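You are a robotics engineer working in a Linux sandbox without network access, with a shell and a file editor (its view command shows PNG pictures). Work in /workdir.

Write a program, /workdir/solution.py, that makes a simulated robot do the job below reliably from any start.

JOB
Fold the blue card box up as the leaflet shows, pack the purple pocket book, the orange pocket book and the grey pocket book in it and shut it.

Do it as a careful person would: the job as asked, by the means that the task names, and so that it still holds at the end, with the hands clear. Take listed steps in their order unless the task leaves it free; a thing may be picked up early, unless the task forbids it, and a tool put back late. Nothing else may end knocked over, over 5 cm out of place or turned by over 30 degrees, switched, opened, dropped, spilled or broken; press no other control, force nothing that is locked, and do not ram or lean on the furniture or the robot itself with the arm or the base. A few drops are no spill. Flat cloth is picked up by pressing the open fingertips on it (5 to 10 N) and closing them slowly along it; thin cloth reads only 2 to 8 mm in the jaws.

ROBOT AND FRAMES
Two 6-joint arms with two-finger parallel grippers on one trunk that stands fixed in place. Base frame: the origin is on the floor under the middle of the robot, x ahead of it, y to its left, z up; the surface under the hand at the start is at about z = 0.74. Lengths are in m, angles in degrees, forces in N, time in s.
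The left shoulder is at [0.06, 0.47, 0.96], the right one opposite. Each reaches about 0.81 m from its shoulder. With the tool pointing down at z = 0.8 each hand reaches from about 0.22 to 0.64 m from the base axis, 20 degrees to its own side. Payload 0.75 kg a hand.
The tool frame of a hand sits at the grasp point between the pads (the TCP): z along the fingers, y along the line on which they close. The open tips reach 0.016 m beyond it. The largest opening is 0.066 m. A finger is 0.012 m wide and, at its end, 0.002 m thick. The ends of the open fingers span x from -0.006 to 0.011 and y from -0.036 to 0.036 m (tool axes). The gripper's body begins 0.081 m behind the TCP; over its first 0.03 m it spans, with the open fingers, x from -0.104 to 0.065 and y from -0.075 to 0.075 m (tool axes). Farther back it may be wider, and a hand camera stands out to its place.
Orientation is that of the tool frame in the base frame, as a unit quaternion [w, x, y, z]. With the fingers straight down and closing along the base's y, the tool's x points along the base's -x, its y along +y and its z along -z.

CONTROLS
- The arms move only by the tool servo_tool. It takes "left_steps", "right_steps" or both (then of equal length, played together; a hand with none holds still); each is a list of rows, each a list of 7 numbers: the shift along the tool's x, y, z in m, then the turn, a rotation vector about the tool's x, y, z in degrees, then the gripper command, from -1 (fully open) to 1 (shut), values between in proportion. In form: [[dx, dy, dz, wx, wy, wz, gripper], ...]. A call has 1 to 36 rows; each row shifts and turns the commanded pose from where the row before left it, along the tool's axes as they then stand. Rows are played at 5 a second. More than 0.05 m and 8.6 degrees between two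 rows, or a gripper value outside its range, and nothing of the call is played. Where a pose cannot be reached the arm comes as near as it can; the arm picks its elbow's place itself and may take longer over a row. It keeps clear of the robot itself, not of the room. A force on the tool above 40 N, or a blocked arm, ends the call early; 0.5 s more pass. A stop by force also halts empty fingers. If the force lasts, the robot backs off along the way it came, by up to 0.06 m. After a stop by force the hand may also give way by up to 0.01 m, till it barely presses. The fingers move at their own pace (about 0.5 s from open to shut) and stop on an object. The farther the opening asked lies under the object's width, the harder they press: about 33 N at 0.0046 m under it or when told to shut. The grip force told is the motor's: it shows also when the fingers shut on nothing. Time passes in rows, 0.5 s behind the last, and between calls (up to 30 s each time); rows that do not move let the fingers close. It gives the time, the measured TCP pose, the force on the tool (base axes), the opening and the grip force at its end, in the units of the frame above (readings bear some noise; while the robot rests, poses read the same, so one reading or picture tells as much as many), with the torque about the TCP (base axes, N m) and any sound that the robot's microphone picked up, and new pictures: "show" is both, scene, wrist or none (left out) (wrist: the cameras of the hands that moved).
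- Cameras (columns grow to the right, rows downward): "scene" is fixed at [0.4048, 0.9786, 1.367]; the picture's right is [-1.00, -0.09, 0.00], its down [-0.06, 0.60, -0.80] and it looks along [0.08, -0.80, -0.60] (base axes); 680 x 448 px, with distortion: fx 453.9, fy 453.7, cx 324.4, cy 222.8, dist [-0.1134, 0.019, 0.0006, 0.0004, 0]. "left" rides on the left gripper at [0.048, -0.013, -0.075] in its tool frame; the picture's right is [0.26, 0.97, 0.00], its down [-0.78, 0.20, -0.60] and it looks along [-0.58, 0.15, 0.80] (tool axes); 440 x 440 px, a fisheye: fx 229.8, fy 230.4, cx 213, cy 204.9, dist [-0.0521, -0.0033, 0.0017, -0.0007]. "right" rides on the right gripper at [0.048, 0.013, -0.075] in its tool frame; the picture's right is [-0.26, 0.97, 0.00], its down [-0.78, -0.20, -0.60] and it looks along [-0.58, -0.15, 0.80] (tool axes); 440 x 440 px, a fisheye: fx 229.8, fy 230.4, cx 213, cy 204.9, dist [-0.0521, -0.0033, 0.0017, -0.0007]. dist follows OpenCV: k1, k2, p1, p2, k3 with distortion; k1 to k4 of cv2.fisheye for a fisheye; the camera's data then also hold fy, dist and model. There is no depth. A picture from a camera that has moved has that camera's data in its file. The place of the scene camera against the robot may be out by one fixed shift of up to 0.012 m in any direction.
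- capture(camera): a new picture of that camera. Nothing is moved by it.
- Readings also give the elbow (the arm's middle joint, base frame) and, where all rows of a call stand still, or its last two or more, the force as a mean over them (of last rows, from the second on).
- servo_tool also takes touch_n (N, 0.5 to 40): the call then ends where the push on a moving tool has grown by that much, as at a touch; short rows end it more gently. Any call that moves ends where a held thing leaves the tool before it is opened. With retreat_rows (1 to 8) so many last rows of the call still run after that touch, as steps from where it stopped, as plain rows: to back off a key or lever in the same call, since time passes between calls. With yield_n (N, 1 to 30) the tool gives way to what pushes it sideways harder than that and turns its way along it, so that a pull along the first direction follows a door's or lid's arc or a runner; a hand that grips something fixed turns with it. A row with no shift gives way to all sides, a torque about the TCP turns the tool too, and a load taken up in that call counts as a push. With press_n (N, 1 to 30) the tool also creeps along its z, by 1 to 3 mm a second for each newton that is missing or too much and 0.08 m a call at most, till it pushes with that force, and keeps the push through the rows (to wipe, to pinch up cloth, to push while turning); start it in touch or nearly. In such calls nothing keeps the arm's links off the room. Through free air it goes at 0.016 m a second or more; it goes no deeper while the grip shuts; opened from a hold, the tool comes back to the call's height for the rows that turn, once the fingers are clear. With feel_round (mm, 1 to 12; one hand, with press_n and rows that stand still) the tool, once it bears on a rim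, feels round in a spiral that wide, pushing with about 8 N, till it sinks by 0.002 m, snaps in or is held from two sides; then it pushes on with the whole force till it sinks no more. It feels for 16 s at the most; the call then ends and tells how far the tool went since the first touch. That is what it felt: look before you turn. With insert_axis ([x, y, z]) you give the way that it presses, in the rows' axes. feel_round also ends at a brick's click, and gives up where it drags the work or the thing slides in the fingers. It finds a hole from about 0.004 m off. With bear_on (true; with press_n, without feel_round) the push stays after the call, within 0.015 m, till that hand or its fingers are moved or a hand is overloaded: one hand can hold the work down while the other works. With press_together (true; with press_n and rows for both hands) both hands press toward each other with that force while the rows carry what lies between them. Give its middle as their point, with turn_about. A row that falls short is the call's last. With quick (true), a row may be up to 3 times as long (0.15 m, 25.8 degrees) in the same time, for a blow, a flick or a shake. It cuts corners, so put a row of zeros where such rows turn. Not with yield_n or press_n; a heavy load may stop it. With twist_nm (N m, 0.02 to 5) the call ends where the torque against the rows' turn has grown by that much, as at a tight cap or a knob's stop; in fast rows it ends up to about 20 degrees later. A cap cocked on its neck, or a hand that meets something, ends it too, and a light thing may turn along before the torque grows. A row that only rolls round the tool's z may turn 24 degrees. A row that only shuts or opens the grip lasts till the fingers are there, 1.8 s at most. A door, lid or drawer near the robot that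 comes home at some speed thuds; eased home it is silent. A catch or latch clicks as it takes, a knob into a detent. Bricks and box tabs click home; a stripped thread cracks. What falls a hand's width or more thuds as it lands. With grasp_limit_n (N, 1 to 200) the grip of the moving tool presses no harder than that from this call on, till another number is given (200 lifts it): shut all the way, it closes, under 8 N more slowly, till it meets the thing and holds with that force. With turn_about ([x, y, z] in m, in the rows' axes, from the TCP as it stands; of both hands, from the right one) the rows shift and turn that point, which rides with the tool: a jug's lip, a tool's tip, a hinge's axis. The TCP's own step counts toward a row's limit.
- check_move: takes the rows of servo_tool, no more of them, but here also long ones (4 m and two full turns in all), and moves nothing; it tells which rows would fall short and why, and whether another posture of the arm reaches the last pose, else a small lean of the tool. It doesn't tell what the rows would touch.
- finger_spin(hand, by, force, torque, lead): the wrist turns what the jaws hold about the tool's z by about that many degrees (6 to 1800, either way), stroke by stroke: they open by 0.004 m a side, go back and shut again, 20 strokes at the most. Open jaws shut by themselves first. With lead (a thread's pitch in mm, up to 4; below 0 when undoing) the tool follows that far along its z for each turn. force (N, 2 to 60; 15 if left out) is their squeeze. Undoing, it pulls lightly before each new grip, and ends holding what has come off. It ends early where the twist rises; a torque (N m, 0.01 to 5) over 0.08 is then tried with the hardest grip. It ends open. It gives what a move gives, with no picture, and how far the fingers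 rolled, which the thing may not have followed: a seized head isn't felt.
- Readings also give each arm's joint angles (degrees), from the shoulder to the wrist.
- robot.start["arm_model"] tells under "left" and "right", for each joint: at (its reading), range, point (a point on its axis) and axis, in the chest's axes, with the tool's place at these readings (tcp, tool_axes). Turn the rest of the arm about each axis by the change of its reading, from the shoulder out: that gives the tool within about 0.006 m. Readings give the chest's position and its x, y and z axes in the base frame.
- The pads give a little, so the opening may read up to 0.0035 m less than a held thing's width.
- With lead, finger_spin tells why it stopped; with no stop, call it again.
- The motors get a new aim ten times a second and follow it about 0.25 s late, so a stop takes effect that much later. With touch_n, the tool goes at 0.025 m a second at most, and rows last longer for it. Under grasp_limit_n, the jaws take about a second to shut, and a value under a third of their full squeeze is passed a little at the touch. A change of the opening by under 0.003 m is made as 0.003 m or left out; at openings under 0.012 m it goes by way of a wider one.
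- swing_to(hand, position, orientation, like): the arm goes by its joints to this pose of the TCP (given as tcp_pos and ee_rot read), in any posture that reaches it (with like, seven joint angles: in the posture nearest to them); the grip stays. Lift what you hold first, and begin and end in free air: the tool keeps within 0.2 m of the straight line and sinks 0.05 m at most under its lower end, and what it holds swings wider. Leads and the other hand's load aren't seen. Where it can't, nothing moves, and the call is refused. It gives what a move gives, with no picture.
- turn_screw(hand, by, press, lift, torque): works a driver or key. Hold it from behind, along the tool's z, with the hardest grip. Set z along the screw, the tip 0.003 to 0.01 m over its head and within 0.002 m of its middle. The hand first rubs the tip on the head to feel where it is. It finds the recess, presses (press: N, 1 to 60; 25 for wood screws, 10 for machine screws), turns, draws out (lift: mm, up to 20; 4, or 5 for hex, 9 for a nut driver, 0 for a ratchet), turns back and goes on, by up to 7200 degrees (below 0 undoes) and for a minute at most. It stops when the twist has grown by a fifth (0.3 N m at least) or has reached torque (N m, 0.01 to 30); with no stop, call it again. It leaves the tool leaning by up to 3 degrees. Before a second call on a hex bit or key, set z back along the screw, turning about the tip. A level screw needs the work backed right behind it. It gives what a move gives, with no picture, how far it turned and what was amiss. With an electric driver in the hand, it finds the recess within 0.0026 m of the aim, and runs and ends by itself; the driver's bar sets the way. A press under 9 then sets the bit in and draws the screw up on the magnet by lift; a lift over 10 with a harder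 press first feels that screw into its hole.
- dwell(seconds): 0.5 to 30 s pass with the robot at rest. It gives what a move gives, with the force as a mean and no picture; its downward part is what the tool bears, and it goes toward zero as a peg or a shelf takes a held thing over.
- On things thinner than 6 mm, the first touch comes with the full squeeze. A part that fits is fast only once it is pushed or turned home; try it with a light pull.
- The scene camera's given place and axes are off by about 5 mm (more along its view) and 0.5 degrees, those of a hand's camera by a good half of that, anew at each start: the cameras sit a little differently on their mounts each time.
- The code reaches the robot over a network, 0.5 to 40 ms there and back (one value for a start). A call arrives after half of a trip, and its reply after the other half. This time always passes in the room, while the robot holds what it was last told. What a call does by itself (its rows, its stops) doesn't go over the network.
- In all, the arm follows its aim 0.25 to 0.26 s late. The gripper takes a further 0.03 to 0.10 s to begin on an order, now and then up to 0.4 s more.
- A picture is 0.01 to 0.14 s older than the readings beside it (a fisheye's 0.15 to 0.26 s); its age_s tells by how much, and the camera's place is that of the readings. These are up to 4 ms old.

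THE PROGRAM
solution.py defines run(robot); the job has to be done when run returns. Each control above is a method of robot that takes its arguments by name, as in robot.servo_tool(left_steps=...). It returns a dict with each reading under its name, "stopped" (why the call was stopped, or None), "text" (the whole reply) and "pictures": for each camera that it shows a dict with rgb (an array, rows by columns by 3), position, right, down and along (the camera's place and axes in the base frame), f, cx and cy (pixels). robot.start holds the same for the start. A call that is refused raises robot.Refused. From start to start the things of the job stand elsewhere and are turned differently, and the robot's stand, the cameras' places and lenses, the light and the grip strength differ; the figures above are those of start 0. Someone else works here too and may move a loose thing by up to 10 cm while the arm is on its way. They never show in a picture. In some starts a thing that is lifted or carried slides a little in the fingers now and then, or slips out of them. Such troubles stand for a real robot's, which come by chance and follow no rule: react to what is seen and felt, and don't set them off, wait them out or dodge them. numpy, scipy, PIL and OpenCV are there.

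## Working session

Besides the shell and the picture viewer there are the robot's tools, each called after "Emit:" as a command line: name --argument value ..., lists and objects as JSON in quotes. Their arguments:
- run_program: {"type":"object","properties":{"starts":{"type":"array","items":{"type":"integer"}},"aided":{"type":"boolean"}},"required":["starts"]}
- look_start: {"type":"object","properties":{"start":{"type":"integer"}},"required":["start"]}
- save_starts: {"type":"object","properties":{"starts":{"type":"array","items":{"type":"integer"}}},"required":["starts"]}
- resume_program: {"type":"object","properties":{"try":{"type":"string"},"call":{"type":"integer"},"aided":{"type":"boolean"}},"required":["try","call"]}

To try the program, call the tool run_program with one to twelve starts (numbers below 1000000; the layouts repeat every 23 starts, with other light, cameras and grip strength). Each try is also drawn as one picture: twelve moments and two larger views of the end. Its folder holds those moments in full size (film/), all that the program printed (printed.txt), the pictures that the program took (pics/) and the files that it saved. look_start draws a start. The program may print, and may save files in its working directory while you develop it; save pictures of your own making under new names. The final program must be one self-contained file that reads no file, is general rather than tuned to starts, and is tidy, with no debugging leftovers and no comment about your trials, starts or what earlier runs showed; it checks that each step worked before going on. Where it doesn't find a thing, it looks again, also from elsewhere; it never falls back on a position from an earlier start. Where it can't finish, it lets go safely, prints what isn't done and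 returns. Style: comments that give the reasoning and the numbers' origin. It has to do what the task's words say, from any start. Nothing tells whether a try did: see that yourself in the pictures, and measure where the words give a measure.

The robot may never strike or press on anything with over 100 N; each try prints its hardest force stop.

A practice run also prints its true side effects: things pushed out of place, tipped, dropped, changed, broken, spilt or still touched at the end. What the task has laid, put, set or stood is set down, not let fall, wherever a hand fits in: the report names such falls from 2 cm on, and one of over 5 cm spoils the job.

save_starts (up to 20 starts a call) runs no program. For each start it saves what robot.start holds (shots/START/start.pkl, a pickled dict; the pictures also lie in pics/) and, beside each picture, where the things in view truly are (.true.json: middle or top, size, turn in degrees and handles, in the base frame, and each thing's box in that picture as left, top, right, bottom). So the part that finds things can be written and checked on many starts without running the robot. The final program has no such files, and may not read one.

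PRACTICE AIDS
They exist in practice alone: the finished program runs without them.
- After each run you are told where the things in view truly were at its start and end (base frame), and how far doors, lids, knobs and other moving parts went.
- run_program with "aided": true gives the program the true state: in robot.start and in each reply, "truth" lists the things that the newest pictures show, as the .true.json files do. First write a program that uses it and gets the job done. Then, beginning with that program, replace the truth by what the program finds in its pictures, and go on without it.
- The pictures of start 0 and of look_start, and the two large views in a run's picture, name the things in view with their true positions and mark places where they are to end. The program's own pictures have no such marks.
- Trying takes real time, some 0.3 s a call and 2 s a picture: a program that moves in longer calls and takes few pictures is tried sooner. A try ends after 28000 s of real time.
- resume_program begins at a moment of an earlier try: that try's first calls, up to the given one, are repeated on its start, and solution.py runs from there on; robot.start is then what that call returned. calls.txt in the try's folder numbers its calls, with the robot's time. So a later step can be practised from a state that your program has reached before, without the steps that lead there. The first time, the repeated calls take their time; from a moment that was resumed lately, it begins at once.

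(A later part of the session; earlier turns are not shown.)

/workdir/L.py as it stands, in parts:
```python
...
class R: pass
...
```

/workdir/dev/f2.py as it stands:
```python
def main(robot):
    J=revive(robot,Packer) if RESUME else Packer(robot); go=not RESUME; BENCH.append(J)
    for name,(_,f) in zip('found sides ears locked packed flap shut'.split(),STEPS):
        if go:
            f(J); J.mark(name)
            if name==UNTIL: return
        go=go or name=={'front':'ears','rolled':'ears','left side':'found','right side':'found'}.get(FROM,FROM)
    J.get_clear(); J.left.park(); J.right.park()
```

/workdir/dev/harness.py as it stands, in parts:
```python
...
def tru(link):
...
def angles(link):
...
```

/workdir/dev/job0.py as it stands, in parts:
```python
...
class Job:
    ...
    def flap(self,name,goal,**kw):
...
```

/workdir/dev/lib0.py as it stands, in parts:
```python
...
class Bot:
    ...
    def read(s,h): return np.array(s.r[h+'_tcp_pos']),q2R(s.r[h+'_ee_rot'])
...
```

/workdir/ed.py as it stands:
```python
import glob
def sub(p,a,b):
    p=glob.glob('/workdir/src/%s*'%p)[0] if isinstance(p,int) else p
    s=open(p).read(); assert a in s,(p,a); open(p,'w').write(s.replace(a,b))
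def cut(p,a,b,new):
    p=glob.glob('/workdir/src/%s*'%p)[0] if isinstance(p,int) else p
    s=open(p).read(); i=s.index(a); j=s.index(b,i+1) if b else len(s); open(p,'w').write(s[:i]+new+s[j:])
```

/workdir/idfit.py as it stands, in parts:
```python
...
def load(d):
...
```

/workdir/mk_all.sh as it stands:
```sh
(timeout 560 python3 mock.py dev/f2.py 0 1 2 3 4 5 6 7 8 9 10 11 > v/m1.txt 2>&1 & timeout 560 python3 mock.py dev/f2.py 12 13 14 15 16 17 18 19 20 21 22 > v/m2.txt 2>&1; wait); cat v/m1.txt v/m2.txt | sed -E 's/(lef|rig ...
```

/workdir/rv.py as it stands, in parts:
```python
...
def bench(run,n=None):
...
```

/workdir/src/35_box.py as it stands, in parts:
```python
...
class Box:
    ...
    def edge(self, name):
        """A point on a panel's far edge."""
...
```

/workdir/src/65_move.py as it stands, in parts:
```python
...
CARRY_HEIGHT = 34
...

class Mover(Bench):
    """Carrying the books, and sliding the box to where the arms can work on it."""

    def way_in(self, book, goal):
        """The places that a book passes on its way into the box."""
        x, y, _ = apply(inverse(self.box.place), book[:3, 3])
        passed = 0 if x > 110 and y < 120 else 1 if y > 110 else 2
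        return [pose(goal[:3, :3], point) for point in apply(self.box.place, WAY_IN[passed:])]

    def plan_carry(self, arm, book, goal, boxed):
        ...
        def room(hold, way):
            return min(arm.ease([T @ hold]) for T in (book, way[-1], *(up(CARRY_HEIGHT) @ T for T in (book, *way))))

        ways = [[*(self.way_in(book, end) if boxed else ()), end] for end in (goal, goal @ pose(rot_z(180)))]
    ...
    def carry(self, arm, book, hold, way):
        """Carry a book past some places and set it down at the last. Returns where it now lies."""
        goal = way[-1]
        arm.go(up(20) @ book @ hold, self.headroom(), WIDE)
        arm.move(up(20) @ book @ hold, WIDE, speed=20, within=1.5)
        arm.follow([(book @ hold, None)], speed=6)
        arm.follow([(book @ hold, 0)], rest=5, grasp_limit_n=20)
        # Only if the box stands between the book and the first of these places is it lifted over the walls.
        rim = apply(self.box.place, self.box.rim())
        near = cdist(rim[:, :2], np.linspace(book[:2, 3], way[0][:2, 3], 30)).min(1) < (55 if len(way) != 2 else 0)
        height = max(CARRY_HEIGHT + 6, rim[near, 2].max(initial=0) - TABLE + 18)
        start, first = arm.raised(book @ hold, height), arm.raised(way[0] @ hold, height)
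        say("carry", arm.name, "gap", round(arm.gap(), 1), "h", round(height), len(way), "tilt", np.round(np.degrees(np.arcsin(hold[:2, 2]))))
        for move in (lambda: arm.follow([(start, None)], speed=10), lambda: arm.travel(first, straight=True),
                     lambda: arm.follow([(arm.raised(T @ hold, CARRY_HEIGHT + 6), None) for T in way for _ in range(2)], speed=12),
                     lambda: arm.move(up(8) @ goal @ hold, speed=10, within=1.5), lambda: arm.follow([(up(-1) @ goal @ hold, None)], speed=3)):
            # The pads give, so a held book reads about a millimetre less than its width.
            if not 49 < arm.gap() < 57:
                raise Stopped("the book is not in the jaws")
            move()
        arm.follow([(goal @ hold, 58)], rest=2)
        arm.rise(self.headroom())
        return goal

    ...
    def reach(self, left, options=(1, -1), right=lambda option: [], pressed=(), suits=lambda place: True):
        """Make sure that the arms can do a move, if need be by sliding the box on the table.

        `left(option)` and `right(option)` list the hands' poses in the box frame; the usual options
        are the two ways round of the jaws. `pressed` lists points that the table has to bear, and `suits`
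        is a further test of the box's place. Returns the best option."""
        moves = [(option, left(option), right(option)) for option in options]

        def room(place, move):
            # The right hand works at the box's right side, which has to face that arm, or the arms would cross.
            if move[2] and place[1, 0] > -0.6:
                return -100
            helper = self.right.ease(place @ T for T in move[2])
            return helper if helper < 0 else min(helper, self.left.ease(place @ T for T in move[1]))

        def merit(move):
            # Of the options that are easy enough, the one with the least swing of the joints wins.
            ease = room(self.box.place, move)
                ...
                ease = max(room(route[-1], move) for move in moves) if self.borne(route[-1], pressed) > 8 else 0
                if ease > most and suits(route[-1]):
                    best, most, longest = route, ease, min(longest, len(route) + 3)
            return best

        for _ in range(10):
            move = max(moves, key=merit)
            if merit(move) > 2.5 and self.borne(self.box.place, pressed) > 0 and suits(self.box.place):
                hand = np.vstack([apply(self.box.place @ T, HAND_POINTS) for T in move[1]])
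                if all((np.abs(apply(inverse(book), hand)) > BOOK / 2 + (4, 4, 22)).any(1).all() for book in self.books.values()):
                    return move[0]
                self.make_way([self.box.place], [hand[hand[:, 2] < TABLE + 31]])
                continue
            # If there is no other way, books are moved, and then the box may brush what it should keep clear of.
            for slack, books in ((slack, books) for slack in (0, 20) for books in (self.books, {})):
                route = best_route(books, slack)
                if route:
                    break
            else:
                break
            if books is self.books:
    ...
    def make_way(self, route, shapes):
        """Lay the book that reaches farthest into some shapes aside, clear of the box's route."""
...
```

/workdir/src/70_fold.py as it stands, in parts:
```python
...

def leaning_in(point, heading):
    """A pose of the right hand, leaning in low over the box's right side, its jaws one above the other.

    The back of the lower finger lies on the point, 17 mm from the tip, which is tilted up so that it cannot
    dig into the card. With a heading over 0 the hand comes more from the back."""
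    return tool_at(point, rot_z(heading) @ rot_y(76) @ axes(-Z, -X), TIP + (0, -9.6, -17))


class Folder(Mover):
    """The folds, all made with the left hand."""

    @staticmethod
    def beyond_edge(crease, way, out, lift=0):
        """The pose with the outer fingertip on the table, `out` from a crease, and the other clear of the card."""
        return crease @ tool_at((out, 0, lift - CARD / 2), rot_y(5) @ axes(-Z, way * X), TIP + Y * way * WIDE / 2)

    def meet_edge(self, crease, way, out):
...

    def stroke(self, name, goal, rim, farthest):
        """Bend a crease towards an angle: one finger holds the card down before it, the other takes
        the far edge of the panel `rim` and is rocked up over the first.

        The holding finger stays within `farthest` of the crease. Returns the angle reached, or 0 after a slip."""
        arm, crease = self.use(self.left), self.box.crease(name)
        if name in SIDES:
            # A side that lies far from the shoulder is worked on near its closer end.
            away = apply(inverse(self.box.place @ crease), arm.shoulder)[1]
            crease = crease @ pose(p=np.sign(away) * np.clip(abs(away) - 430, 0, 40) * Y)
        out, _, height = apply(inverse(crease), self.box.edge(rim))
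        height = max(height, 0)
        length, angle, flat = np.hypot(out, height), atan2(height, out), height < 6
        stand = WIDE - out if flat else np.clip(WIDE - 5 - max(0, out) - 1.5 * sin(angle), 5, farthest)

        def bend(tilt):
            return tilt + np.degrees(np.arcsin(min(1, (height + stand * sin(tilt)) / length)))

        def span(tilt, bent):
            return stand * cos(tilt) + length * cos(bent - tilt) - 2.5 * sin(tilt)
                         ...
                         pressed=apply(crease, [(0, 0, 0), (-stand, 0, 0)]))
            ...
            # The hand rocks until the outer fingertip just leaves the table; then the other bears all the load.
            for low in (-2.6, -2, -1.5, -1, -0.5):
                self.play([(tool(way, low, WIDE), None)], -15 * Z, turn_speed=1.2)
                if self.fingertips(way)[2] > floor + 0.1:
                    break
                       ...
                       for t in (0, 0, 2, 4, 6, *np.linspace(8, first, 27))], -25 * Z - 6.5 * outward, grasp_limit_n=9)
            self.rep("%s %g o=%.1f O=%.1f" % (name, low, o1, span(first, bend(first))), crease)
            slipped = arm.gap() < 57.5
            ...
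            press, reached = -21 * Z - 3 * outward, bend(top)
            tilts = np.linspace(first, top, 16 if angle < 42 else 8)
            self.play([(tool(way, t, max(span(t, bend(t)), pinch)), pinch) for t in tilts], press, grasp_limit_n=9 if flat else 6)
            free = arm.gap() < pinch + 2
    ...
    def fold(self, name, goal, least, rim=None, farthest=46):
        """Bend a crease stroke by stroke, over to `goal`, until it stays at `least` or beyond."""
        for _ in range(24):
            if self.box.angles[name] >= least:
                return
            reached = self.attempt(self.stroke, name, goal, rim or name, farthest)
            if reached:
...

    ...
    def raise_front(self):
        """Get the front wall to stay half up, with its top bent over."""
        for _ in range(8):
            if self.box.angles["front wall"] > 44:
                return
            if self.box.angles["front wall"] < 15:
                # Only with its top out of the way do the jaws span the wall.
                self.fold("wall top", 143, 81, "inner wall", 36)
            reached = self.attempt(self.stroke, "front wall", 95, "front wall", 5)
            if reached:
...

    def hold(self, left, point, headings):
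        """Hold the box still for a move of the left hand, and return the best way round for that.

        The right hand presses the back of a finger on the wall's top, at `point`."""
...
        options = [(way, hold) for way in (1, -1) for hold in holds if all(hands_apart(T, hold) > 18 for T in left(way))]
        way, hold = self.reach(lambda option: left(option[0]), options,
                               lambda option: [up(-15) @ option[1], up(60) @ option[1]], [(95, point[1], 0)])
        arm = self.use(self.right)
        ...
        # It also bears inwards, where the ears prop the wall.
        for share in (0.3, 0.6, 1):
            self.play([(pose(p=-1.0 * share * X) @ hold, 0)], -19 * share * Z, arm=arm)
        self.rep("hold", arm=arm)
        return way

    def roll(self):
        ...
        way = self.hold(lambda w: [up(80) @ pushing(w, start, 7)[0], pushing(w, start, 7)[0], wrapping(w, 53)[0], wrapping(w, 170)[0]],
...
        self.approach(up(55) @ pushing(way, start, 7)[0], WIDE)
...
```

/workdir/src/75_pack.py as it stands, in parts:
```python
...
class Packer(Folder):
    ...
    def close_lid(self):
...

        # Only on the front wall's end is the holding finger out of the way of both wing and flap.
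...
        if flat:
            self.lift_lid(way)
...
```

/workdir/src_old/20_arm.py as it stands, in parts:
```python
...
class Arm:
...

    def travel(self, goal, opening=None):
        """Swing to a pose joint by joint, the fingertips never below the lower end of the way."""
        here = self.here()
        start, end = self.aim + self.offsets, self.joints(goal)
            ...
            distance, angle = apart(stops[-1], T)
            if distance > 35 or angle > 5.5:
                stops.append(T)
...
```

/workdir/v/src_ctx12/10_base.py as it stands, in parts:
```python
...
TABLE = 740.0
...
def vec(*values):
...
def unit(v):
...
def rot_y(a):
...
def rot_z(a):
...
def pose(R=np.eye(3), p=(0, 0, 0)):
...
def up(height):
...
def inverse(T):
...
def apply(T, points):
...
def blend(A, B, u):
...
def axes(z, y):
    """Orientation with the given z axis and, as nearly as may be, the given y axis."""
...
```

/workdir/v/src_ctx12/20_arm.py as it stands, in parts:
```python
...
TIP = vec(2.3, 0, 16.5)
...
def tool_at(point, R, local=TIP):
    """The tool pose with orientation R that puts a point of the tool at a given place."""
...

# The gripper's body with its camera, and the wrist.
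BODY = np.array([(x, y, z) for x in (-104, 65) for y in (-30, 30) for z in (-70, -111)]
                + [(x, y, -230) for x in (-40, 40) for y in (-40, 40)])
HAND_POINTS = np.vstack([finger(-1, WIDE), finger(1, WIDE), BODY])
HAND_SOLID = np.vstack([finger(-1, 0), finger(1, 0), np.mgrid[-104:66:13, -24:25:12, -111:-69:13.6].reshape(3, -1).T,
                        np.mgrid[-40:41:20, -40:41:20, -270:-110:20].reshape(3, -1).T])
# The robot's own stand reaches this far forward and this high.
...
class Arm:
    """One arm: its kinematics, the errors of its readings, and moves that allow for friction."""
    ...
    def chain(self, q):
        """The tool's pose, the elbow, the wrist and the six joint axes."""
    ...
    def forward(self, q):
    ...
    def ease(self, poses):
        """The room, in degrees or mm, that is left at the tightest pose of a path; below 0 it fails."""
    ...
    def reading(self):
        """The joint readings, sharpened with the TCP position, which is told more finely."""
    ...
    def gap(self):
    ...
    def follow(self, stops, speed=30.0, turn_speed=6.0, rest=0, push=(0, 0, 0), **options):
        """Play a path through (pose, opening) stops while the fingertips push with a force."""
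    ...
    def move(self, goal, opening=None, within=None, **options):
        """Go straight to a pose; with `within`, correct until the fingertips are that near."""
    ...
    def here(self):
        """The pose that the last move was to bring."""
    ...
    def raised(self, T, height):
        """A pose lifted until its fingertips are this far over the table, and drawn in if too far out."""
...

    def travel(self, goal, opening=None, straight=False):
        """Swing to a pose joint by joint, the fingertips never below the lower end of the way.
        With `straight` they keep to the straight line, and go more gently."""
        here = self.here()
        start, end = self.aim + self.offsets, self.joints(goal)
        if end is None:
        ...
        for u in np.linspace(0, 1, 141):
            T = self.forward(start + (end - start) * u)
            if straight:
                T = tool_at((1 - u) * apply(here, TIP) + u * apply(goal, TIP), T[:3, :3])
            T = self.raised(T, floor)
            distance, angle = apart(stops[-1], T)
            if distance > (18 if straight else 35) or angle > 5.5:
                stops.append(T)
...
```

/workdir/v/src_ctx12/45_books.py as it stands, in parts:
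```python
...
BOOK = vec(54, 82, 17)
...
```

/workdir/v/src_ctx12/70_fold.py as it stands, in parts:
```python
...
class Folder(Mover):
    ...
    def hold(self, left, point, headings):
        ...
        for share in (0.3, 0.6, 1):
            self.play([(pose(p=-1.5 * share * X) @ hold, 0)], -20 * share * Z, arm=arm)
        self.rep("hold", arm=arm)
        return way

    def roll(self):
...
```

```bash
cd /workdir && python3 o.py 090_start27 736 | head -16 | cut -c1-170; echo; python3 o.py 090_start27 55 'see|closed' | sed -E 's/ [LR][FB]E=[-0-9]*//g; s/ \[[^]]*\] \[[^]]*\] o/ o/' | cut -c1-110 | head -30
```

```text
#736 see 0.99 220 err [-0.8 -0.6] -0.1 rs+2 lfe+2 rfe+2 LS=92 RS=90 LFE=89 RFE=87 LBE=87 RBE=88 FW=51 WT=69 IW=1 |[.43 .183] -112 
#736 slide [429.75 139.15] -112
#751 see 0.99 193 err [-0.1 -0.3] 0.0 rs+2 lfe+2 rfe+2 |[.432 .137] -111 
#762 the right arm was stopped in row 1 (right hand): the force on the tool passed its limit at 54 N (the readings are from after the stop); the commanded pose is now the
#770 see 0.99 214 err [-0.2 -0.6] 0.1 rs+2 lfe+2 rfe+2 
#770 slide [431.98 137.44] -111
#779 slide [431.98 137.44] -111
#804 the right arm was stopped in row 1 (right hand): the force on the tool passed its limit at 50 N (the readings are from after the stop); the commanded pose is now the
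#812 see 0.99 208 err [-0.2 0.1] -0.0 lfe+2 RS=92 RFE=89 |[.434 .138] -112 
#812 slide [434.54 138.41] -112
#821 slide [434.54 138.41] -112
#846 the right arm was stopped in row 1 (right hand): the force on the tool passed its limit at 50 N (the readings are from after the stop); the commanded pose is now the
#854 see 0.99 208 err [-0.3 -0.4] 0.0 lfe+2 |[.436 .14] -112 
#854 slide [435.74 140.3] -112
#861 slide [435.74 140.3] -112
#884 hold [84.8 19.2 55.1] [84.8 19.2 55.1] o0.0 0.1 F [-4 2 23] |[.438 .141] -112 

#75 see 0.99 149 err [-1.7 -0.8] -0.0 ls+11 |[.371 .149] -73 
#87 see 0.99 152 err [-1.4 -0.8] 0.0 ls+11 |[.372 .148] -73 
#100 see 0.99 151 err [-0.7 -0.3] 0.1 ls+8 |[.374 .145] -73 
#112 see 0.99 150 err [-1.5 -1] 0.1 ls+11 |[.375 .143] -73 
#125 see 0.99 152 err [-1.3 -0.6] -0.0 ls+10 |[.375 .141] -73 
#139 see 0.99 153 err [-1.7 -0.9] 0.1 ls+11 |[.378 .137] -73 
#151 see 0.99 153 err [-1.4 -0.7] 0.1 ls+12 |[.379 .136] -73 
#163 see 0.99 150 err [-1.2 -0.8] 0.1 ls+12 |[.38 .135] -73 
#174 see 0.99 154 err [-1.5 -0.8] -0.1 ls+12 |[.382 .132] -73 
#187 see 0.99 153 err [-2 -0.4] 0.1 ls+12 |[.384 .128] -72 
#200 see 0.99 152 err [-1.4 -0.4] -0.0 ls+10 LS=1 |[.384 .127] -72 
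#213 see 0.99 155 err [-1 -0.6] 0.1 ls+11 
#224 see 0.99 157 err [-1.5 -0.4] 0.1 ls+11 |[.385 .125] -72 
#238 see 0.99 155 err [-1.5 -0.3] -0.0 ls+10 |[.384 .124] -72 
#253 see 0.99 156 err [-2.1 -0.6] 0.1 ls+13 |[.384 .123] -72 
#265 see 0.99 157 err [-1.6 -0.3] 0.0 ls+10 |[.386 .12] -73 
#277 see 0.99 160 err [-0.1 0.2] 0.0 ls+2 |[.386 .118] -73 
#298 see 0.99 147 err [-2 -0.2] -0.0 LS=33 |[.39 .107] -71 
#306 closed g=146 end=12.5 o10.8 6.2 F [15 5 22] LS=138 |[.392 .105] -71 
#314 see 0.99 138 err [-1.4 0.4] -0.2 LS=81 |[.392 .104] -71 
#322 closed g=163 end=16.2 o21.9 11.3 F [12 4 27] LS=149 |[.394 .101] -71 
#330 see 0.99 153 err [-1.1 -0.6] 0.1 lfe+4 lbe+4 LS=93 |[.393 .101] -71 
#341 see 0.99 194 err [-0.6 -0.1] 0.0 lfe+4 lbe+4 |[.393 .152] -100 
#362 see 0.99 270 err [-0.5 0] -0.2 lbe+4 RS=20 |[.395 .168] -102 
#379 see 0.98 263 err [-1 -0.3] -0.1 lbe+4 RS=43 |[.394 .171] -102 
#390 closed g=150 end=12.5 o14.0 4.8 F [6 2 20] RS=138 |[.394 .173] -103 
#398 see 0.99 190 err [-1.2 -0.3] -0.2 lfe+4 lbe+4 RS=81 |[.394 .175] -103 
#408 closed g=163 end=16.2 o20.3 8.7 F [8 5 21] RS=144 |[.393 .177] -103 
#416 see 0.98 188 err [-0.9 -0.1] -0.1 lfe+4 rfe-17 lbe+4 rbe-17 RS=89 |[.394 .181] -103 
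#428 closed g=166 end=13.8 o18.1 8.0 F [7 4 20] RS=150 |[.394 .182] -103 
```

```bash
cd /workdir && cat > fl.py <<'EOF'
exec(open('L.py').read()); import sys
rows=[]
for d in sorted(sum((glob.glob('runs/'+g+'*') for g in sys.argv[1:]),[])):
    LOG=pickle.load(open(d+'/log.pkl','rb')); link=R(); link.reply={}; S={}
    for e in LOG:
        link.reply={**link.reply,**e['r']}
        if not e['bench'] or not e['bench']['box']: continue
        S[e['n']]=(e['arms']['left']['all'],{k:v for k,v in link.reply.items() if k.startswith('left')})
    def st(n):
        a=Arm.__new__(Arm); a.__dict__.update(S[n][0]); a.link=R(); a.link.reply=S[n][1]; T=a.pose(); o=a.gap()
        return [apply(T,TIP+Y*s*o/2) for s in (1,-1)],o,np.array(S[n][1]['left_contact_force']),T,S[n][1]['left_grasp_force']
    for l in open(d+'/out.txt'):
        m=re.match(r'#(\d+) met (\S+)',l)
        if m: nm,floor=int(m[1]),float(m[2])
        m=re.match(r'#(\d+) ([a-z ]+) (-[\d.]+) o=([\d.]+) O=.*open ([\d.]+)',l)
        if m:
            n=int(m[1]); t,_,Fm,T,_=st(nm); w=int(t[1][2]<t[0][2]); zm=t[w][2]-TABLE-floor; out=unit((t[w]-t[1-w])*(1,1,0)); rad=(t[w]-vec(60,470,0))*(1,1,0)
            a,b,c=st(n-3),st(n-2),st(n-1)
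            rows.append((float(m[5])>=57.5,float(m[3]),zm,Fm[2],a[0][w][2]-TABLE-floor,b[0][w][2]-TABLE-floor,b[0][1-w][2]-TABLE-floor,b[1],b[4],b[2][2],c[1]-b[1],c[4],c[2][2],out@unit(rad),abs(out@unit(rad)),np.linalg.norm(rad),w,floor,'side' in m[2],'wing' in m[2],'top' in m[2]))
A=np.array(rows,float); pickle.dump(A,open('v/fl.pkl','wb')); print(len(A),A[:,0].mean())
for k,nme in enumerate('low zmet Fmet zbefore zafter zhold o1 g1 Fz do g2 Fz2 radial absrad reach way floor side wing top'.split(),1):
    o=np.argsort(A[:,k]+1e-6*np.random.rand(len(A))); q=np.array_split(o,4)
    print(nme.ljust(8),' '.join('%6.2f:%.2f'%(np.median(A[i,k]),A[i,0].mean()) for i in q))
EOF
python3 fl.py 085 086 090; python3 ro.py 090_start27 757-763 879-886
```

```text
757 True [86. 21. 68.] o0.0 g15 [-0. -2. 16.]
758 True [86. 21. 69.] o0.0 g15 [ 2. -3. 19.]
759 True [82. 23. 70.] o0.0 g15 [ 9. -6. 28.]
760 True [82. 23. 69.] o0.0 g15 [ 6. -5. 33.]
761 True [82. 22. 68.] o0.0 g15 [ 1. -3. 39.]
762 True [81. 22. 69.] o0.0 g0 [-0.  0. -0.]
763 True [80. 22. 69.] o0.0 g0 [-0.  0.  0.]
879 True [88. 24. 65.] o0.0 g0 [ 4. -1. 12.]
880 True [88. 25. 65.] o0.0 g0 [-2.  1. 12.]
881 True [83. 23. 65.] o0.0 g0 [-2.  1. 17.]
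882 True [83. 22. 66.] o0.0 g0 [-4.  3. 20.]
883 True [82. 20. 64.] o0.0 g0 [-6.  1. 24.]
884 True [85. 19. 55.] o0.0 g0 [-4.  2. 23.]Traceback (most recent call last):
  File "/workdir/fl.py", line 14, in <module>
    if m: nm,floor=int(m[1]),float(m[2])
                             ~~~~~^^^^^^
ValueError: could not convert string to float: 'tips'
```

```bash
cd /workdir && sed -i "s/met (\\\\S+)'/met (-?[\\\\d.]+)'/" fl.py && python3 fl.py 086 090; cat > /tmp/h4.py <<'EOF'
exec(open('rv.py').read())
for n in (756,757,761,883,884):
    J=bench('090_start27',n); a=J.right; T=a.pose(); F=np.array(J.link.reply['right_contact_force']); M=np.array(J.link.reply['right_torque'])
    r=np.cross(F,M)/(F@F)*1000
    print(n,apply(T,TIP).round(),T[:3,2].round(2),a.reading().round(),F,M,'contact(tool)',(T[:3,:3].T@r).round(),'elbow',a.chain(a.reading())[1].round(),'wrist',a.chain(a.reading())[2].round())
EOF
python3 /tmp/h4.py; ls runs/090_start27/film; grep -E '^(757|761|883) ' runs/090_start27/calls.txt
```

```text
118 0.6271186440677966
low       -2.00:0.70  -2.00:0.80  -1.50:0.59  -1.50:0.41
zmet       0.10:0.57   0.53:0.67   1.19:0.72   1.91:0.55
Fmet      -3.60:0.70  -2.60:0.73   1.30:0.62   2.20:0.45
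zbefore    0.18:0.87   0.38:0.73   0.52:0.52   0.77:0.38
zafter     0.37:0.83   0.61:0.63   0.75:0.69   0.98:0.34
zhold      2.37:0.57   2.61:0.53   2.74:0.72   2.93:0.69
o1        63.90:0.67  64.80:0.63  65.10:0.38  65.50:0.83
g1         4.30:0.57   5.80:0.53   6.70:0.69   7.10:0.72
Fz        11.30:0.63  12.95:0.67  14.40:0.69  16.80:0.52
do        -0.30:0.63   0.00:0.50   0.00:0.69   0.00:0.69
g2         4.30:0.57   5.60:0.63   6.50:0.69   6.90:0.62
Fz2       19.00:0.63  21.10:0.73  23.90:0.52  26.80:0.62
radial    -0.74:0.57  -0.21:0.60   0.30:0.62   0.84:0.72
absrad     0.15:0.63   0.37:0.53   0.67:0.59   0.91:0.76
reach    324.60:0.40 375.84:0.60 491.70:0.79 566.11:0.72
way        0.00:0.60   0.00:0.63   1.00:0.59   1.00:0.69
floor     -0.65:0.67  -0.10:0.73   0.30:0.69   0.70:0.41
side       0.00:0.70   0.00:0.70   1.00:0.66   1.00:0.45
wing       0.00:0.57   0.00:0.57   0.00:0.59   1.00:0.79
top        0.00:0.67   0.00:0.67   0.00:0.62   1.00:0.55
756 [419.  50. 808.] [ 0.19  0.95 -0.23] [ 43.  51.  93. 135.  51. -66.] [-1.3  0.3 16. ] [-1.61  0.19 -0.1 ] contact(tool) [ -7. -23. -98.] elbow [ 259. -286. 1102.] wrist [ 387. -167.  858.]
757 [420.  50. 808.] [ 0.19  0.95 -0.24] [ 43.  51.  93. 135.  50. -65.] [-1.9  0.8 16. ] [-1.55  0.18  0.06] contact(tool) [ -8. -19. -93.] elbow [ 259. -286. 1102.] wrist [ 388. -167.  859.]
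761 [423.  53. 808.] [ 0.2   0.95 -0.22] [ 43.  52.  92. 136.  51. -66.] [-3.2  0.1 39.2] [-4.35  0.72 -0.24] contact(tool) [  -4.  -26. -109.] elbow [ 260. -284. 1099.] wrist [ 390. -164.  856.]
883 [424.  56. 804.] [ 0.2   0.95 -0.23] [ 43.  53.  91. 136.  50. -67.] [ 3.2  5.4 24.1] [-2.21  0.13  0.58] contact(tool) [-18.  -2. -89.] elbow [ 261. -282. 1094.] wrist [ 391. -161.  853.]
884 [422.  54. 795.] [ 0.19  0.95 -0.25] [ 43.  53.  91. 136.  50. -66.] [ 2.9  2.7 23.2] [ 0.08 -0.26  0.46] contact(tool) [-13.  -1.   4.] elbow [ 262. -281. 1092.] wrist [ 390. -162.  848.]
00_0s.png
01_44s.png
02_99s.png
03_158s.png
04_245s.png
05_376s.png
06_524s.png
07_682s.png
08_843s.png
09_1045s.png
10_1287s.png
11_1552s.png
757 1301.3 s servo_tool
761 1305.1 s servo_tool
883 1508.2 s servo_tool
```

```bash
cd /workdir && cat > mv.py <<'EOF'
# mv.py glob: other things that moved
exec(open('L.py').read()); import sys
for d in sorted(glob.glob('runs/'+sys.argv[1])):
    seen={}
    for e in pickle.load(open(d+'/log.pkl','rb')):
        for t in e['r'].get('truth',[]):
            if 'card box' in t['name'] or 'book' in t['name'] or 'centre' not in t: continue
            c=np.array(t['centre'])*1000; L=seen.setdefault(t['name'],[]); k=[i for i,(p,n) in enumerate(L) if np.linalg.norm(p-c)<150]
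            if not k: L.append((c,e['n'])); continue
            i=min(k,key=lambda i:np.linalg.norm(L[i][0]-c))
            if np.linalg.norm(L[i][0]-c)>2: print(d[5:],t['name'],L[i][1],L[i][0],'->',e['n'],c)
            L[i]=(c,e['n'])
EOF
python3 mv.py '090*' | head; python3 mv.py '086*' | head -5; grep -E "carry|slide" runs/090_start33/out.txt
```

```text
090_start33 letter i block 154 [305. -87. 752.] -> 155 [299. -92. 752.]
090_start33 letter i block 653 [299. -92. 752.] -> 654 [299. -64. 752.]
#152 carry left gap 53.2 h 40 1 tilt [  0. -30.]
#319 slide [459.47 280.39] 12
#467 slide [364.06 184.45] -96
#531 slide [366.72 236.71] -95
#550 carry left gap 53.9 h 40 4 tilt [  4. -20.]
#577 carry right gap 0.0 h 40 1 tilt [ 0. -5.]
#590 carry right gap 53.2 h 40 1 tilt [ 0. -5.]
#616 carry left gap 53.2 h 40 4 tilt [0. 0.]
#652 carry left gap 53.2 h 40 1 tilt [  0. -30.]
#669 carry left gap 53.2 h 40 4 tilt [0. 0.]
#697 slide [323.22 262.53] -96
#928 slide [332.32 195.46] -74
```

```bash
cd /workdir && cat > /tmp/h5.py <<'EOF'
exec(open('rv.py').read())
for n in (152,153,154,155,156,652,653,654,655,656):
    J=bench('090_start33',n); a=J.left; T=a.pose(); h=apply(T,np.vstack([HAND_POINTS,[(0,78,-111),(0,-78,-111)]]))[40:]
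    print(n,apply(T,TIP).round(),T[:3,2].round(2),T[:3,0].round(2),'lowest body',h[h[:,2].argmin()].round(),[(k[:3],np.round(np.array(v['centre'])*1000).tolist(),v.get('tilt')) for k,v in tru(J.link).items() if 'grey' in k])
EOF
python3 /tmp/h5.py
```

```text
152 [472.  87. 748.] [ 0.46 -0.21 -0.86] [ 0.78 -0.37  0.51] lowest body [336. 118. 768.] [('gre', [476.0, 87.0, 750.0], 1)]
153 [468.  88. 779.] [ 0.45 -0.21 -0.87] [ 0.78 -0.38  0.5 ] lowest body [333. 119. 802.] [('gre', [472.0, 88.0, 781.0], 0)]
154 [362. -91. 777.] [ 0.18 -0.4  -0.9 ] [-0.97 -0.24 -0.09] lowest body [280. -44. 836.] [('gre', [367.0, -90.0, 779.0], 42)]
155 [ 323. -159.  776.] [ 0.01 -0.49 -0.87] [-0.01 -0.87  0.49] lowest body [292. -23. 799.] [('gre', [328.0, -158.0, 779.0], 0)]
156 [ 323. -159.  776.] [ 0.01 -0.49 -0.87] [-0.01 -0.87  0.49] lowest body [292. -24. 799.] [('gre', [328.0, -158.0, 779.0], 0)]
652 [ 320. -159.  746.] [ 0.   -0.5  -0.87] [-0.   -0.87  0.5 ] lowest body [290. -24. 768.] [('gre', [326.0, -160.0, 749.0], 0)]
653 [ 320. -159.  779.] [-0.   -0.5  -0.87] [-0.   -0.87  0.5 ] lowest body [290. -23. 801.] [('gre', [325.0, -159.0, 781.0], 0)]
654 [364. -16. 782.] [ 0.37 -0.27 -0.89] [ 0.57  0.82 -0.01] lowest body [345.  74. 844.] [('gre', [369.0, -15.0, 784.0], 40)]
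655 [381.  39. 782.] [ 0.43 -0.25 -0.87] [ 0.75 -0.43  0.5 ] lowest body [279. 132. 804.] [('gre', [387.0, 38.0, 784.0], 0)]
656 [381.  39. 782.] [ 0.43 -0.25 -0.87] [ 0.75 -0.43  0.5 ] lowest body [279. 132. 804.] [('gre', [387.0, 39.0, 784.0], 0)]
```

```bash
cd /workdir && cat > /tmp/e.py <<'EOF'
from ed import *
# level carries
sub(65,'''            return min(arm.ease([T @ hold]) for T in (book, way[-1], *(up(CARRY_HEIGHT) @ T for T in (book, *way))))
''','''            places = [blend(book, way[0], u) for u in (0, 1 / 3, 2 / 3)] + way
            return min(arm.ease([way[-1] @ hold]), arm.ease(up(CARRY_HEIGHT) @ T @ hold for T in places))
''')
sub(65,'lambda: arm.travel(first, straight=True),','lambda: arm.follow([(first, None)], speed=18, turn_speed=5.5),')
cut(20,'''    def travel(self''','''        here = self.here()
        start, end''','''    def travel(self, goal, opening=None):
        """Swing to a pose joint by joint, the fingertips never below the lower end of the way."""
''')
sub(20,'''            T = self.forward(start + (end - start) * u)
            if straight:
                T = tool_at((1 - u) * apply(here, TIP) + u * apply(goal, TIP), T[:3, :3])
            T = self.raised(T, floor)
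''','''            T = self.raised(self.forward(start + (end - start) * u), floor)
''')
sub(20,'distance > (18 if straight else 35)','distance > 35')
# the rail
sub(20,'''# The gripper's body with its camera, and the wrist.
BODY = np.array([(x, y, z) for x in (-104, 65) for y in (-30, 30) for z in (-70, -111)]
                + [''','''# The gripper's body with its camera, the rail on which the fingers run, and the wrist.
BODY = np.array([(x, y, z) for x in (-104, 65) for y in (-30, 30) for z in (-70, -111)]
                + [(x, y, -95) for x in (-12, 12) for y in (-77, 77)] + [''')
sub(20,'''                        np.mgrid[-40:41:20''','''                        np.mgrid[-12:13:12, -77:78:11, -111:-94:16].reshape(3, -1).T, np.mgrid[-40:41:20''')
cut(70,'def leaning_in','class Folder','''def leaning_in(point, lean, back, headings):
    """Poses of the right hand, leaning in low over the box's right side, its jaws one above the other.

    The back of the lower finger lies on the point, `back` from its tip. With a heading over 0 the hand
    comes more from behind."""
    return [tool_at(point, rot_z(heading) @ rot_y(lean) @ axes(-Z, -X), TIP - (0, 2 + 0.42 * back, back)) for heading in headings]


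''')
sub(70,'''    def hold(self, left, point, headings):''','''    def hold(self, left, holds):''')
sub(70,'''The right hand presses the back of a finger on the wall's top, at `point`."""
        holds = [leaning_in(point, heading) for heading in headings]
''','''The right hand presses down on a wall in one of the poses `holds`."""
''')
sub(70,'''[up(-15) @ option[1], up(60) @ option[1]], [(95, point[1], 0)])''','''[option[1], up(60) @ option[1]], [apply(holds[0], TIP) * (1, 1, 0)])''')
sub(70,'''pose(p=-1.0 * share * X) @ hold, 0)], -19 * share * Z, arm=arm)
''','''pose(p=-1.5 * share * X) @ hold, 0)], -20 * share * Z, arm=arm)
            if self.link.reply["right_contact_force"][2] > 18:
                break
''')
sub(70,'for share in (0.3, 0.6, 1):','for share in (0.3, 0.6, 0.8, 1, 1.2):')
sub(70,'(106.5, 25, 49), (-25, -8, 10, 30, 50))','leaning_in((106.5, 25, 49.6), 56, 14, (-25, -8, 10, 30, 50)))')
sub(75,'''wing and flap.
        way = self.hold(poses, (106, -62, 50.5), (-15, 0, 15))''','''wing and flap.
        # It lies so flat that its tip stays off the wall's top, into which it would dig.
        way = self.hold(poses, leaning_in((106, -62, 50.5), 72, 17, (-15, 0, 15)))''')
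sub(65,'''            helper = self.right.ease(place @ T for T in move[2])
            return helper if helper < 0 else min(helper, self.left.ease(place @ T for T in move[1]))
''','''            helper = self.right.ease(place @ up(-depth) @ T for T in move[2] for depth in (0, 15))
            if helper < 0 or bare(apply(place, move[3])) < 3:
                return min(helper, -1)
            return min(helper, self.left.ease(place @ T for T in move[1]))
''')
sub(65,'''        moves = [(option, left(option), right(option)) for option in options]
''','''        moves = [(option, left(option), right(option)) for option in options]
        moves = [(*move, low_points(move[1] + move[2])) for move in moves]
        bare = self.table.room(self.table.free | self.table.air)
''')
sub(65,'''                hand = np.vstack([apply(self.box.place @ T, HAND_POINTS) for T in move[1]])
                if all((np.abs(apply(inverse(book), hand)) > BOOK / 2 + (4, 4, 22)).any(1).all() for book in self.books.values()):
                    return move[0]
                self.make_way([self.box.place], [hand[hand[:, 2] < TABLE + 31]])
''','''                hand = apply(self.box.place, move[3])
                if all((np.abs(apply(inverse(book), hand)) > BOOK / 2 + (4, 4, 22)).any(1).all() for book in self.books.values()):
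                    return move[0]
                self.make_way([self.box.place], [hand])
''')
sub(65,'''class Mover(Bench):''','''def low_points(poses):
    """The box's middle, and the points of a hand in some poses that are low enough to meet things on the table."""
    points = np.vstack([np.zeros(3)] + [apply(T, HAND_POINTS) for T in poses])
    return points[points[:, 2] < 30]


class Mover(Bench):''')
# flat strokes
sub(70,'def stroke(self, name, goal, rim, farthest):','def stroke(self, name, goal, rim, farthest, count):')
sub(70,'''            for low in (-2.6, -2, -1.5, -1, -0.5):''','''            for low in np.arange(-2.9, 0, 0.3):''')
sub(70,'> floor + 0.1:','> floor + (-0.1, -0.3, 0.1, -0.5)[count % 4]:')
sub(70,'"%s %g o=','"%s %.1f o=')
sub(70,'''        for _ in range(24):''','''        for count in range(24):''')
sub(70,'rim or name, farthest)','rim or name, farthest, count)')
sub(70,'''        for _ in range(8):
            if self.box.angles["front wall"] > 44:''','''        for count in range(16):
            if self.box.angles["front wall"] > 44:''')
sub(70,'95, "front wall", 5)','95, "front wall", 5, count)')
sub(70,'''        out, _, height = apply(inverse(crease), self.box.edge(rim))
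''','''        # From above, a panel that is raised by less than 16 degrees cannot be told from a flat one.
        if self.box.angles[name] < 16:
            self.box.angles[name] = 0
        out, _, height = apply(inverse(crease), self.box.edge(rim))
''')
sub(70,'''if self.box.angles["front wall"] < 15:''','''if self.box.angles["front wall"] < 16:''')
sub(70,'''press, grasp_limit_n=9 if flat else 6)''','''press, grasp_limit_n=squeeze)''')
sub(70,'''            tilts = np.linspace(first''','''            # Squeezed hard, a panel with a second crease in it would buckle at that one.
            squeeze = 6 if not flat else 9 if rim == name else 7
            tilts = np.linspace(first''')
EOF
PYTHONPATH=. python3 /tmp/e.py; sh mk_all.sh; cut -c1-260 v/mock.txt | sed -E 's/ca([lr]) /\1/g; s/ c[0-9]+//; s/ (ear|loc|pac|fla) / \1/g'
```

```text
0 1185s earFAILED the wall top does not stay folded lock_front/raise_front/fold
1 1225s >429,359,-121 >418,322,-92 ear>423,293,-69 FAILED the wall top does not stay folded lock_front/raise_front/fold
2 1177s earFAILED the wall top does not stay folded lock_front/raise_front/fold
3 1204s lear FAILED the wall top does not stay folded lock_front/raise_front/fold
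4 1208s ear>395,131,-52 FAILED the wall top does not stay folded lock_front/raise_front/fold
5 1220s >377,385,-86 ear>404,348,-56 FAILED the wall top does not stay folded lock_front/raise_front/fold
6 1231s >381,384,-58 >402,376,-50 earFAILED the wall top does not stay folded lock_front/raise_front/fold
7 1207s ear>389,131,-47 FAILED the wall top does not stay folded lock_front/raise_front/fold
8 1301s >470,107,66 >476,136,88 >476,181,88 >428,112,21 ear>380,141,-16 FAILED the wall top does not stay folded lock_front/raise_front/fold
9 1206s ear>425,228,-70 FAILED the wall top does not stay folded lock_front/raise_front/fold
10 1252s >534,334,96 >523,317,58 ear>486,347,20 FAILED the wall top does not stay folded lock_front/raise_front/fold
11 1246s >366,339,-100 >369,301,-70 ear>385,276,-47 FAILED the wall top does not stay folded lock_front/raise_front/fold
12 1208s ear>394,107,-52 FAILED the wall top does not stay folded lock_front/raise_front/fold
13 1182s earFAILED the wall top does not stay folded lock_front/raise_front/fold
14 1220s >426,275,51 ear>418,257,28 FAILED the wall top does not stay folded lock_front/raise_front/fold
15 1213s ear>411,308,-60 FAILED the wall top does not stay folded lock_front/raise_front/fold
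16 1208s >432,289,-63 earFAILED the wall top does not stay folded lock_front/raise_front/fold
17 1226s >423,416,-113 >417,377,-84 ear>437,358,-68 FAILED the wall top does not stay folded lock_front/raise_front/fold
18 1224s >420,313,-130 >403,277,-100 ear>432,258,-85 FAILED the wall top does not stay folded lock_front/raise_front/fold
19 1227s >368,177,-86 ear>387,133,-48 FAILED the wall top does not stay folded lock_front/raise_front/fold
20 1206s >418,252,-69 earFAILED the wall top does not stay folded lock_front/raise_front/fold
21 1200s >463,368,137 earFAILED the wall top does not stay folded lock_front/raise_front/fold
22 1234s >398,175,-78 ear>420,157,-64 FAILED the wall top does not stay folded lock_front/raise_front/fold
```

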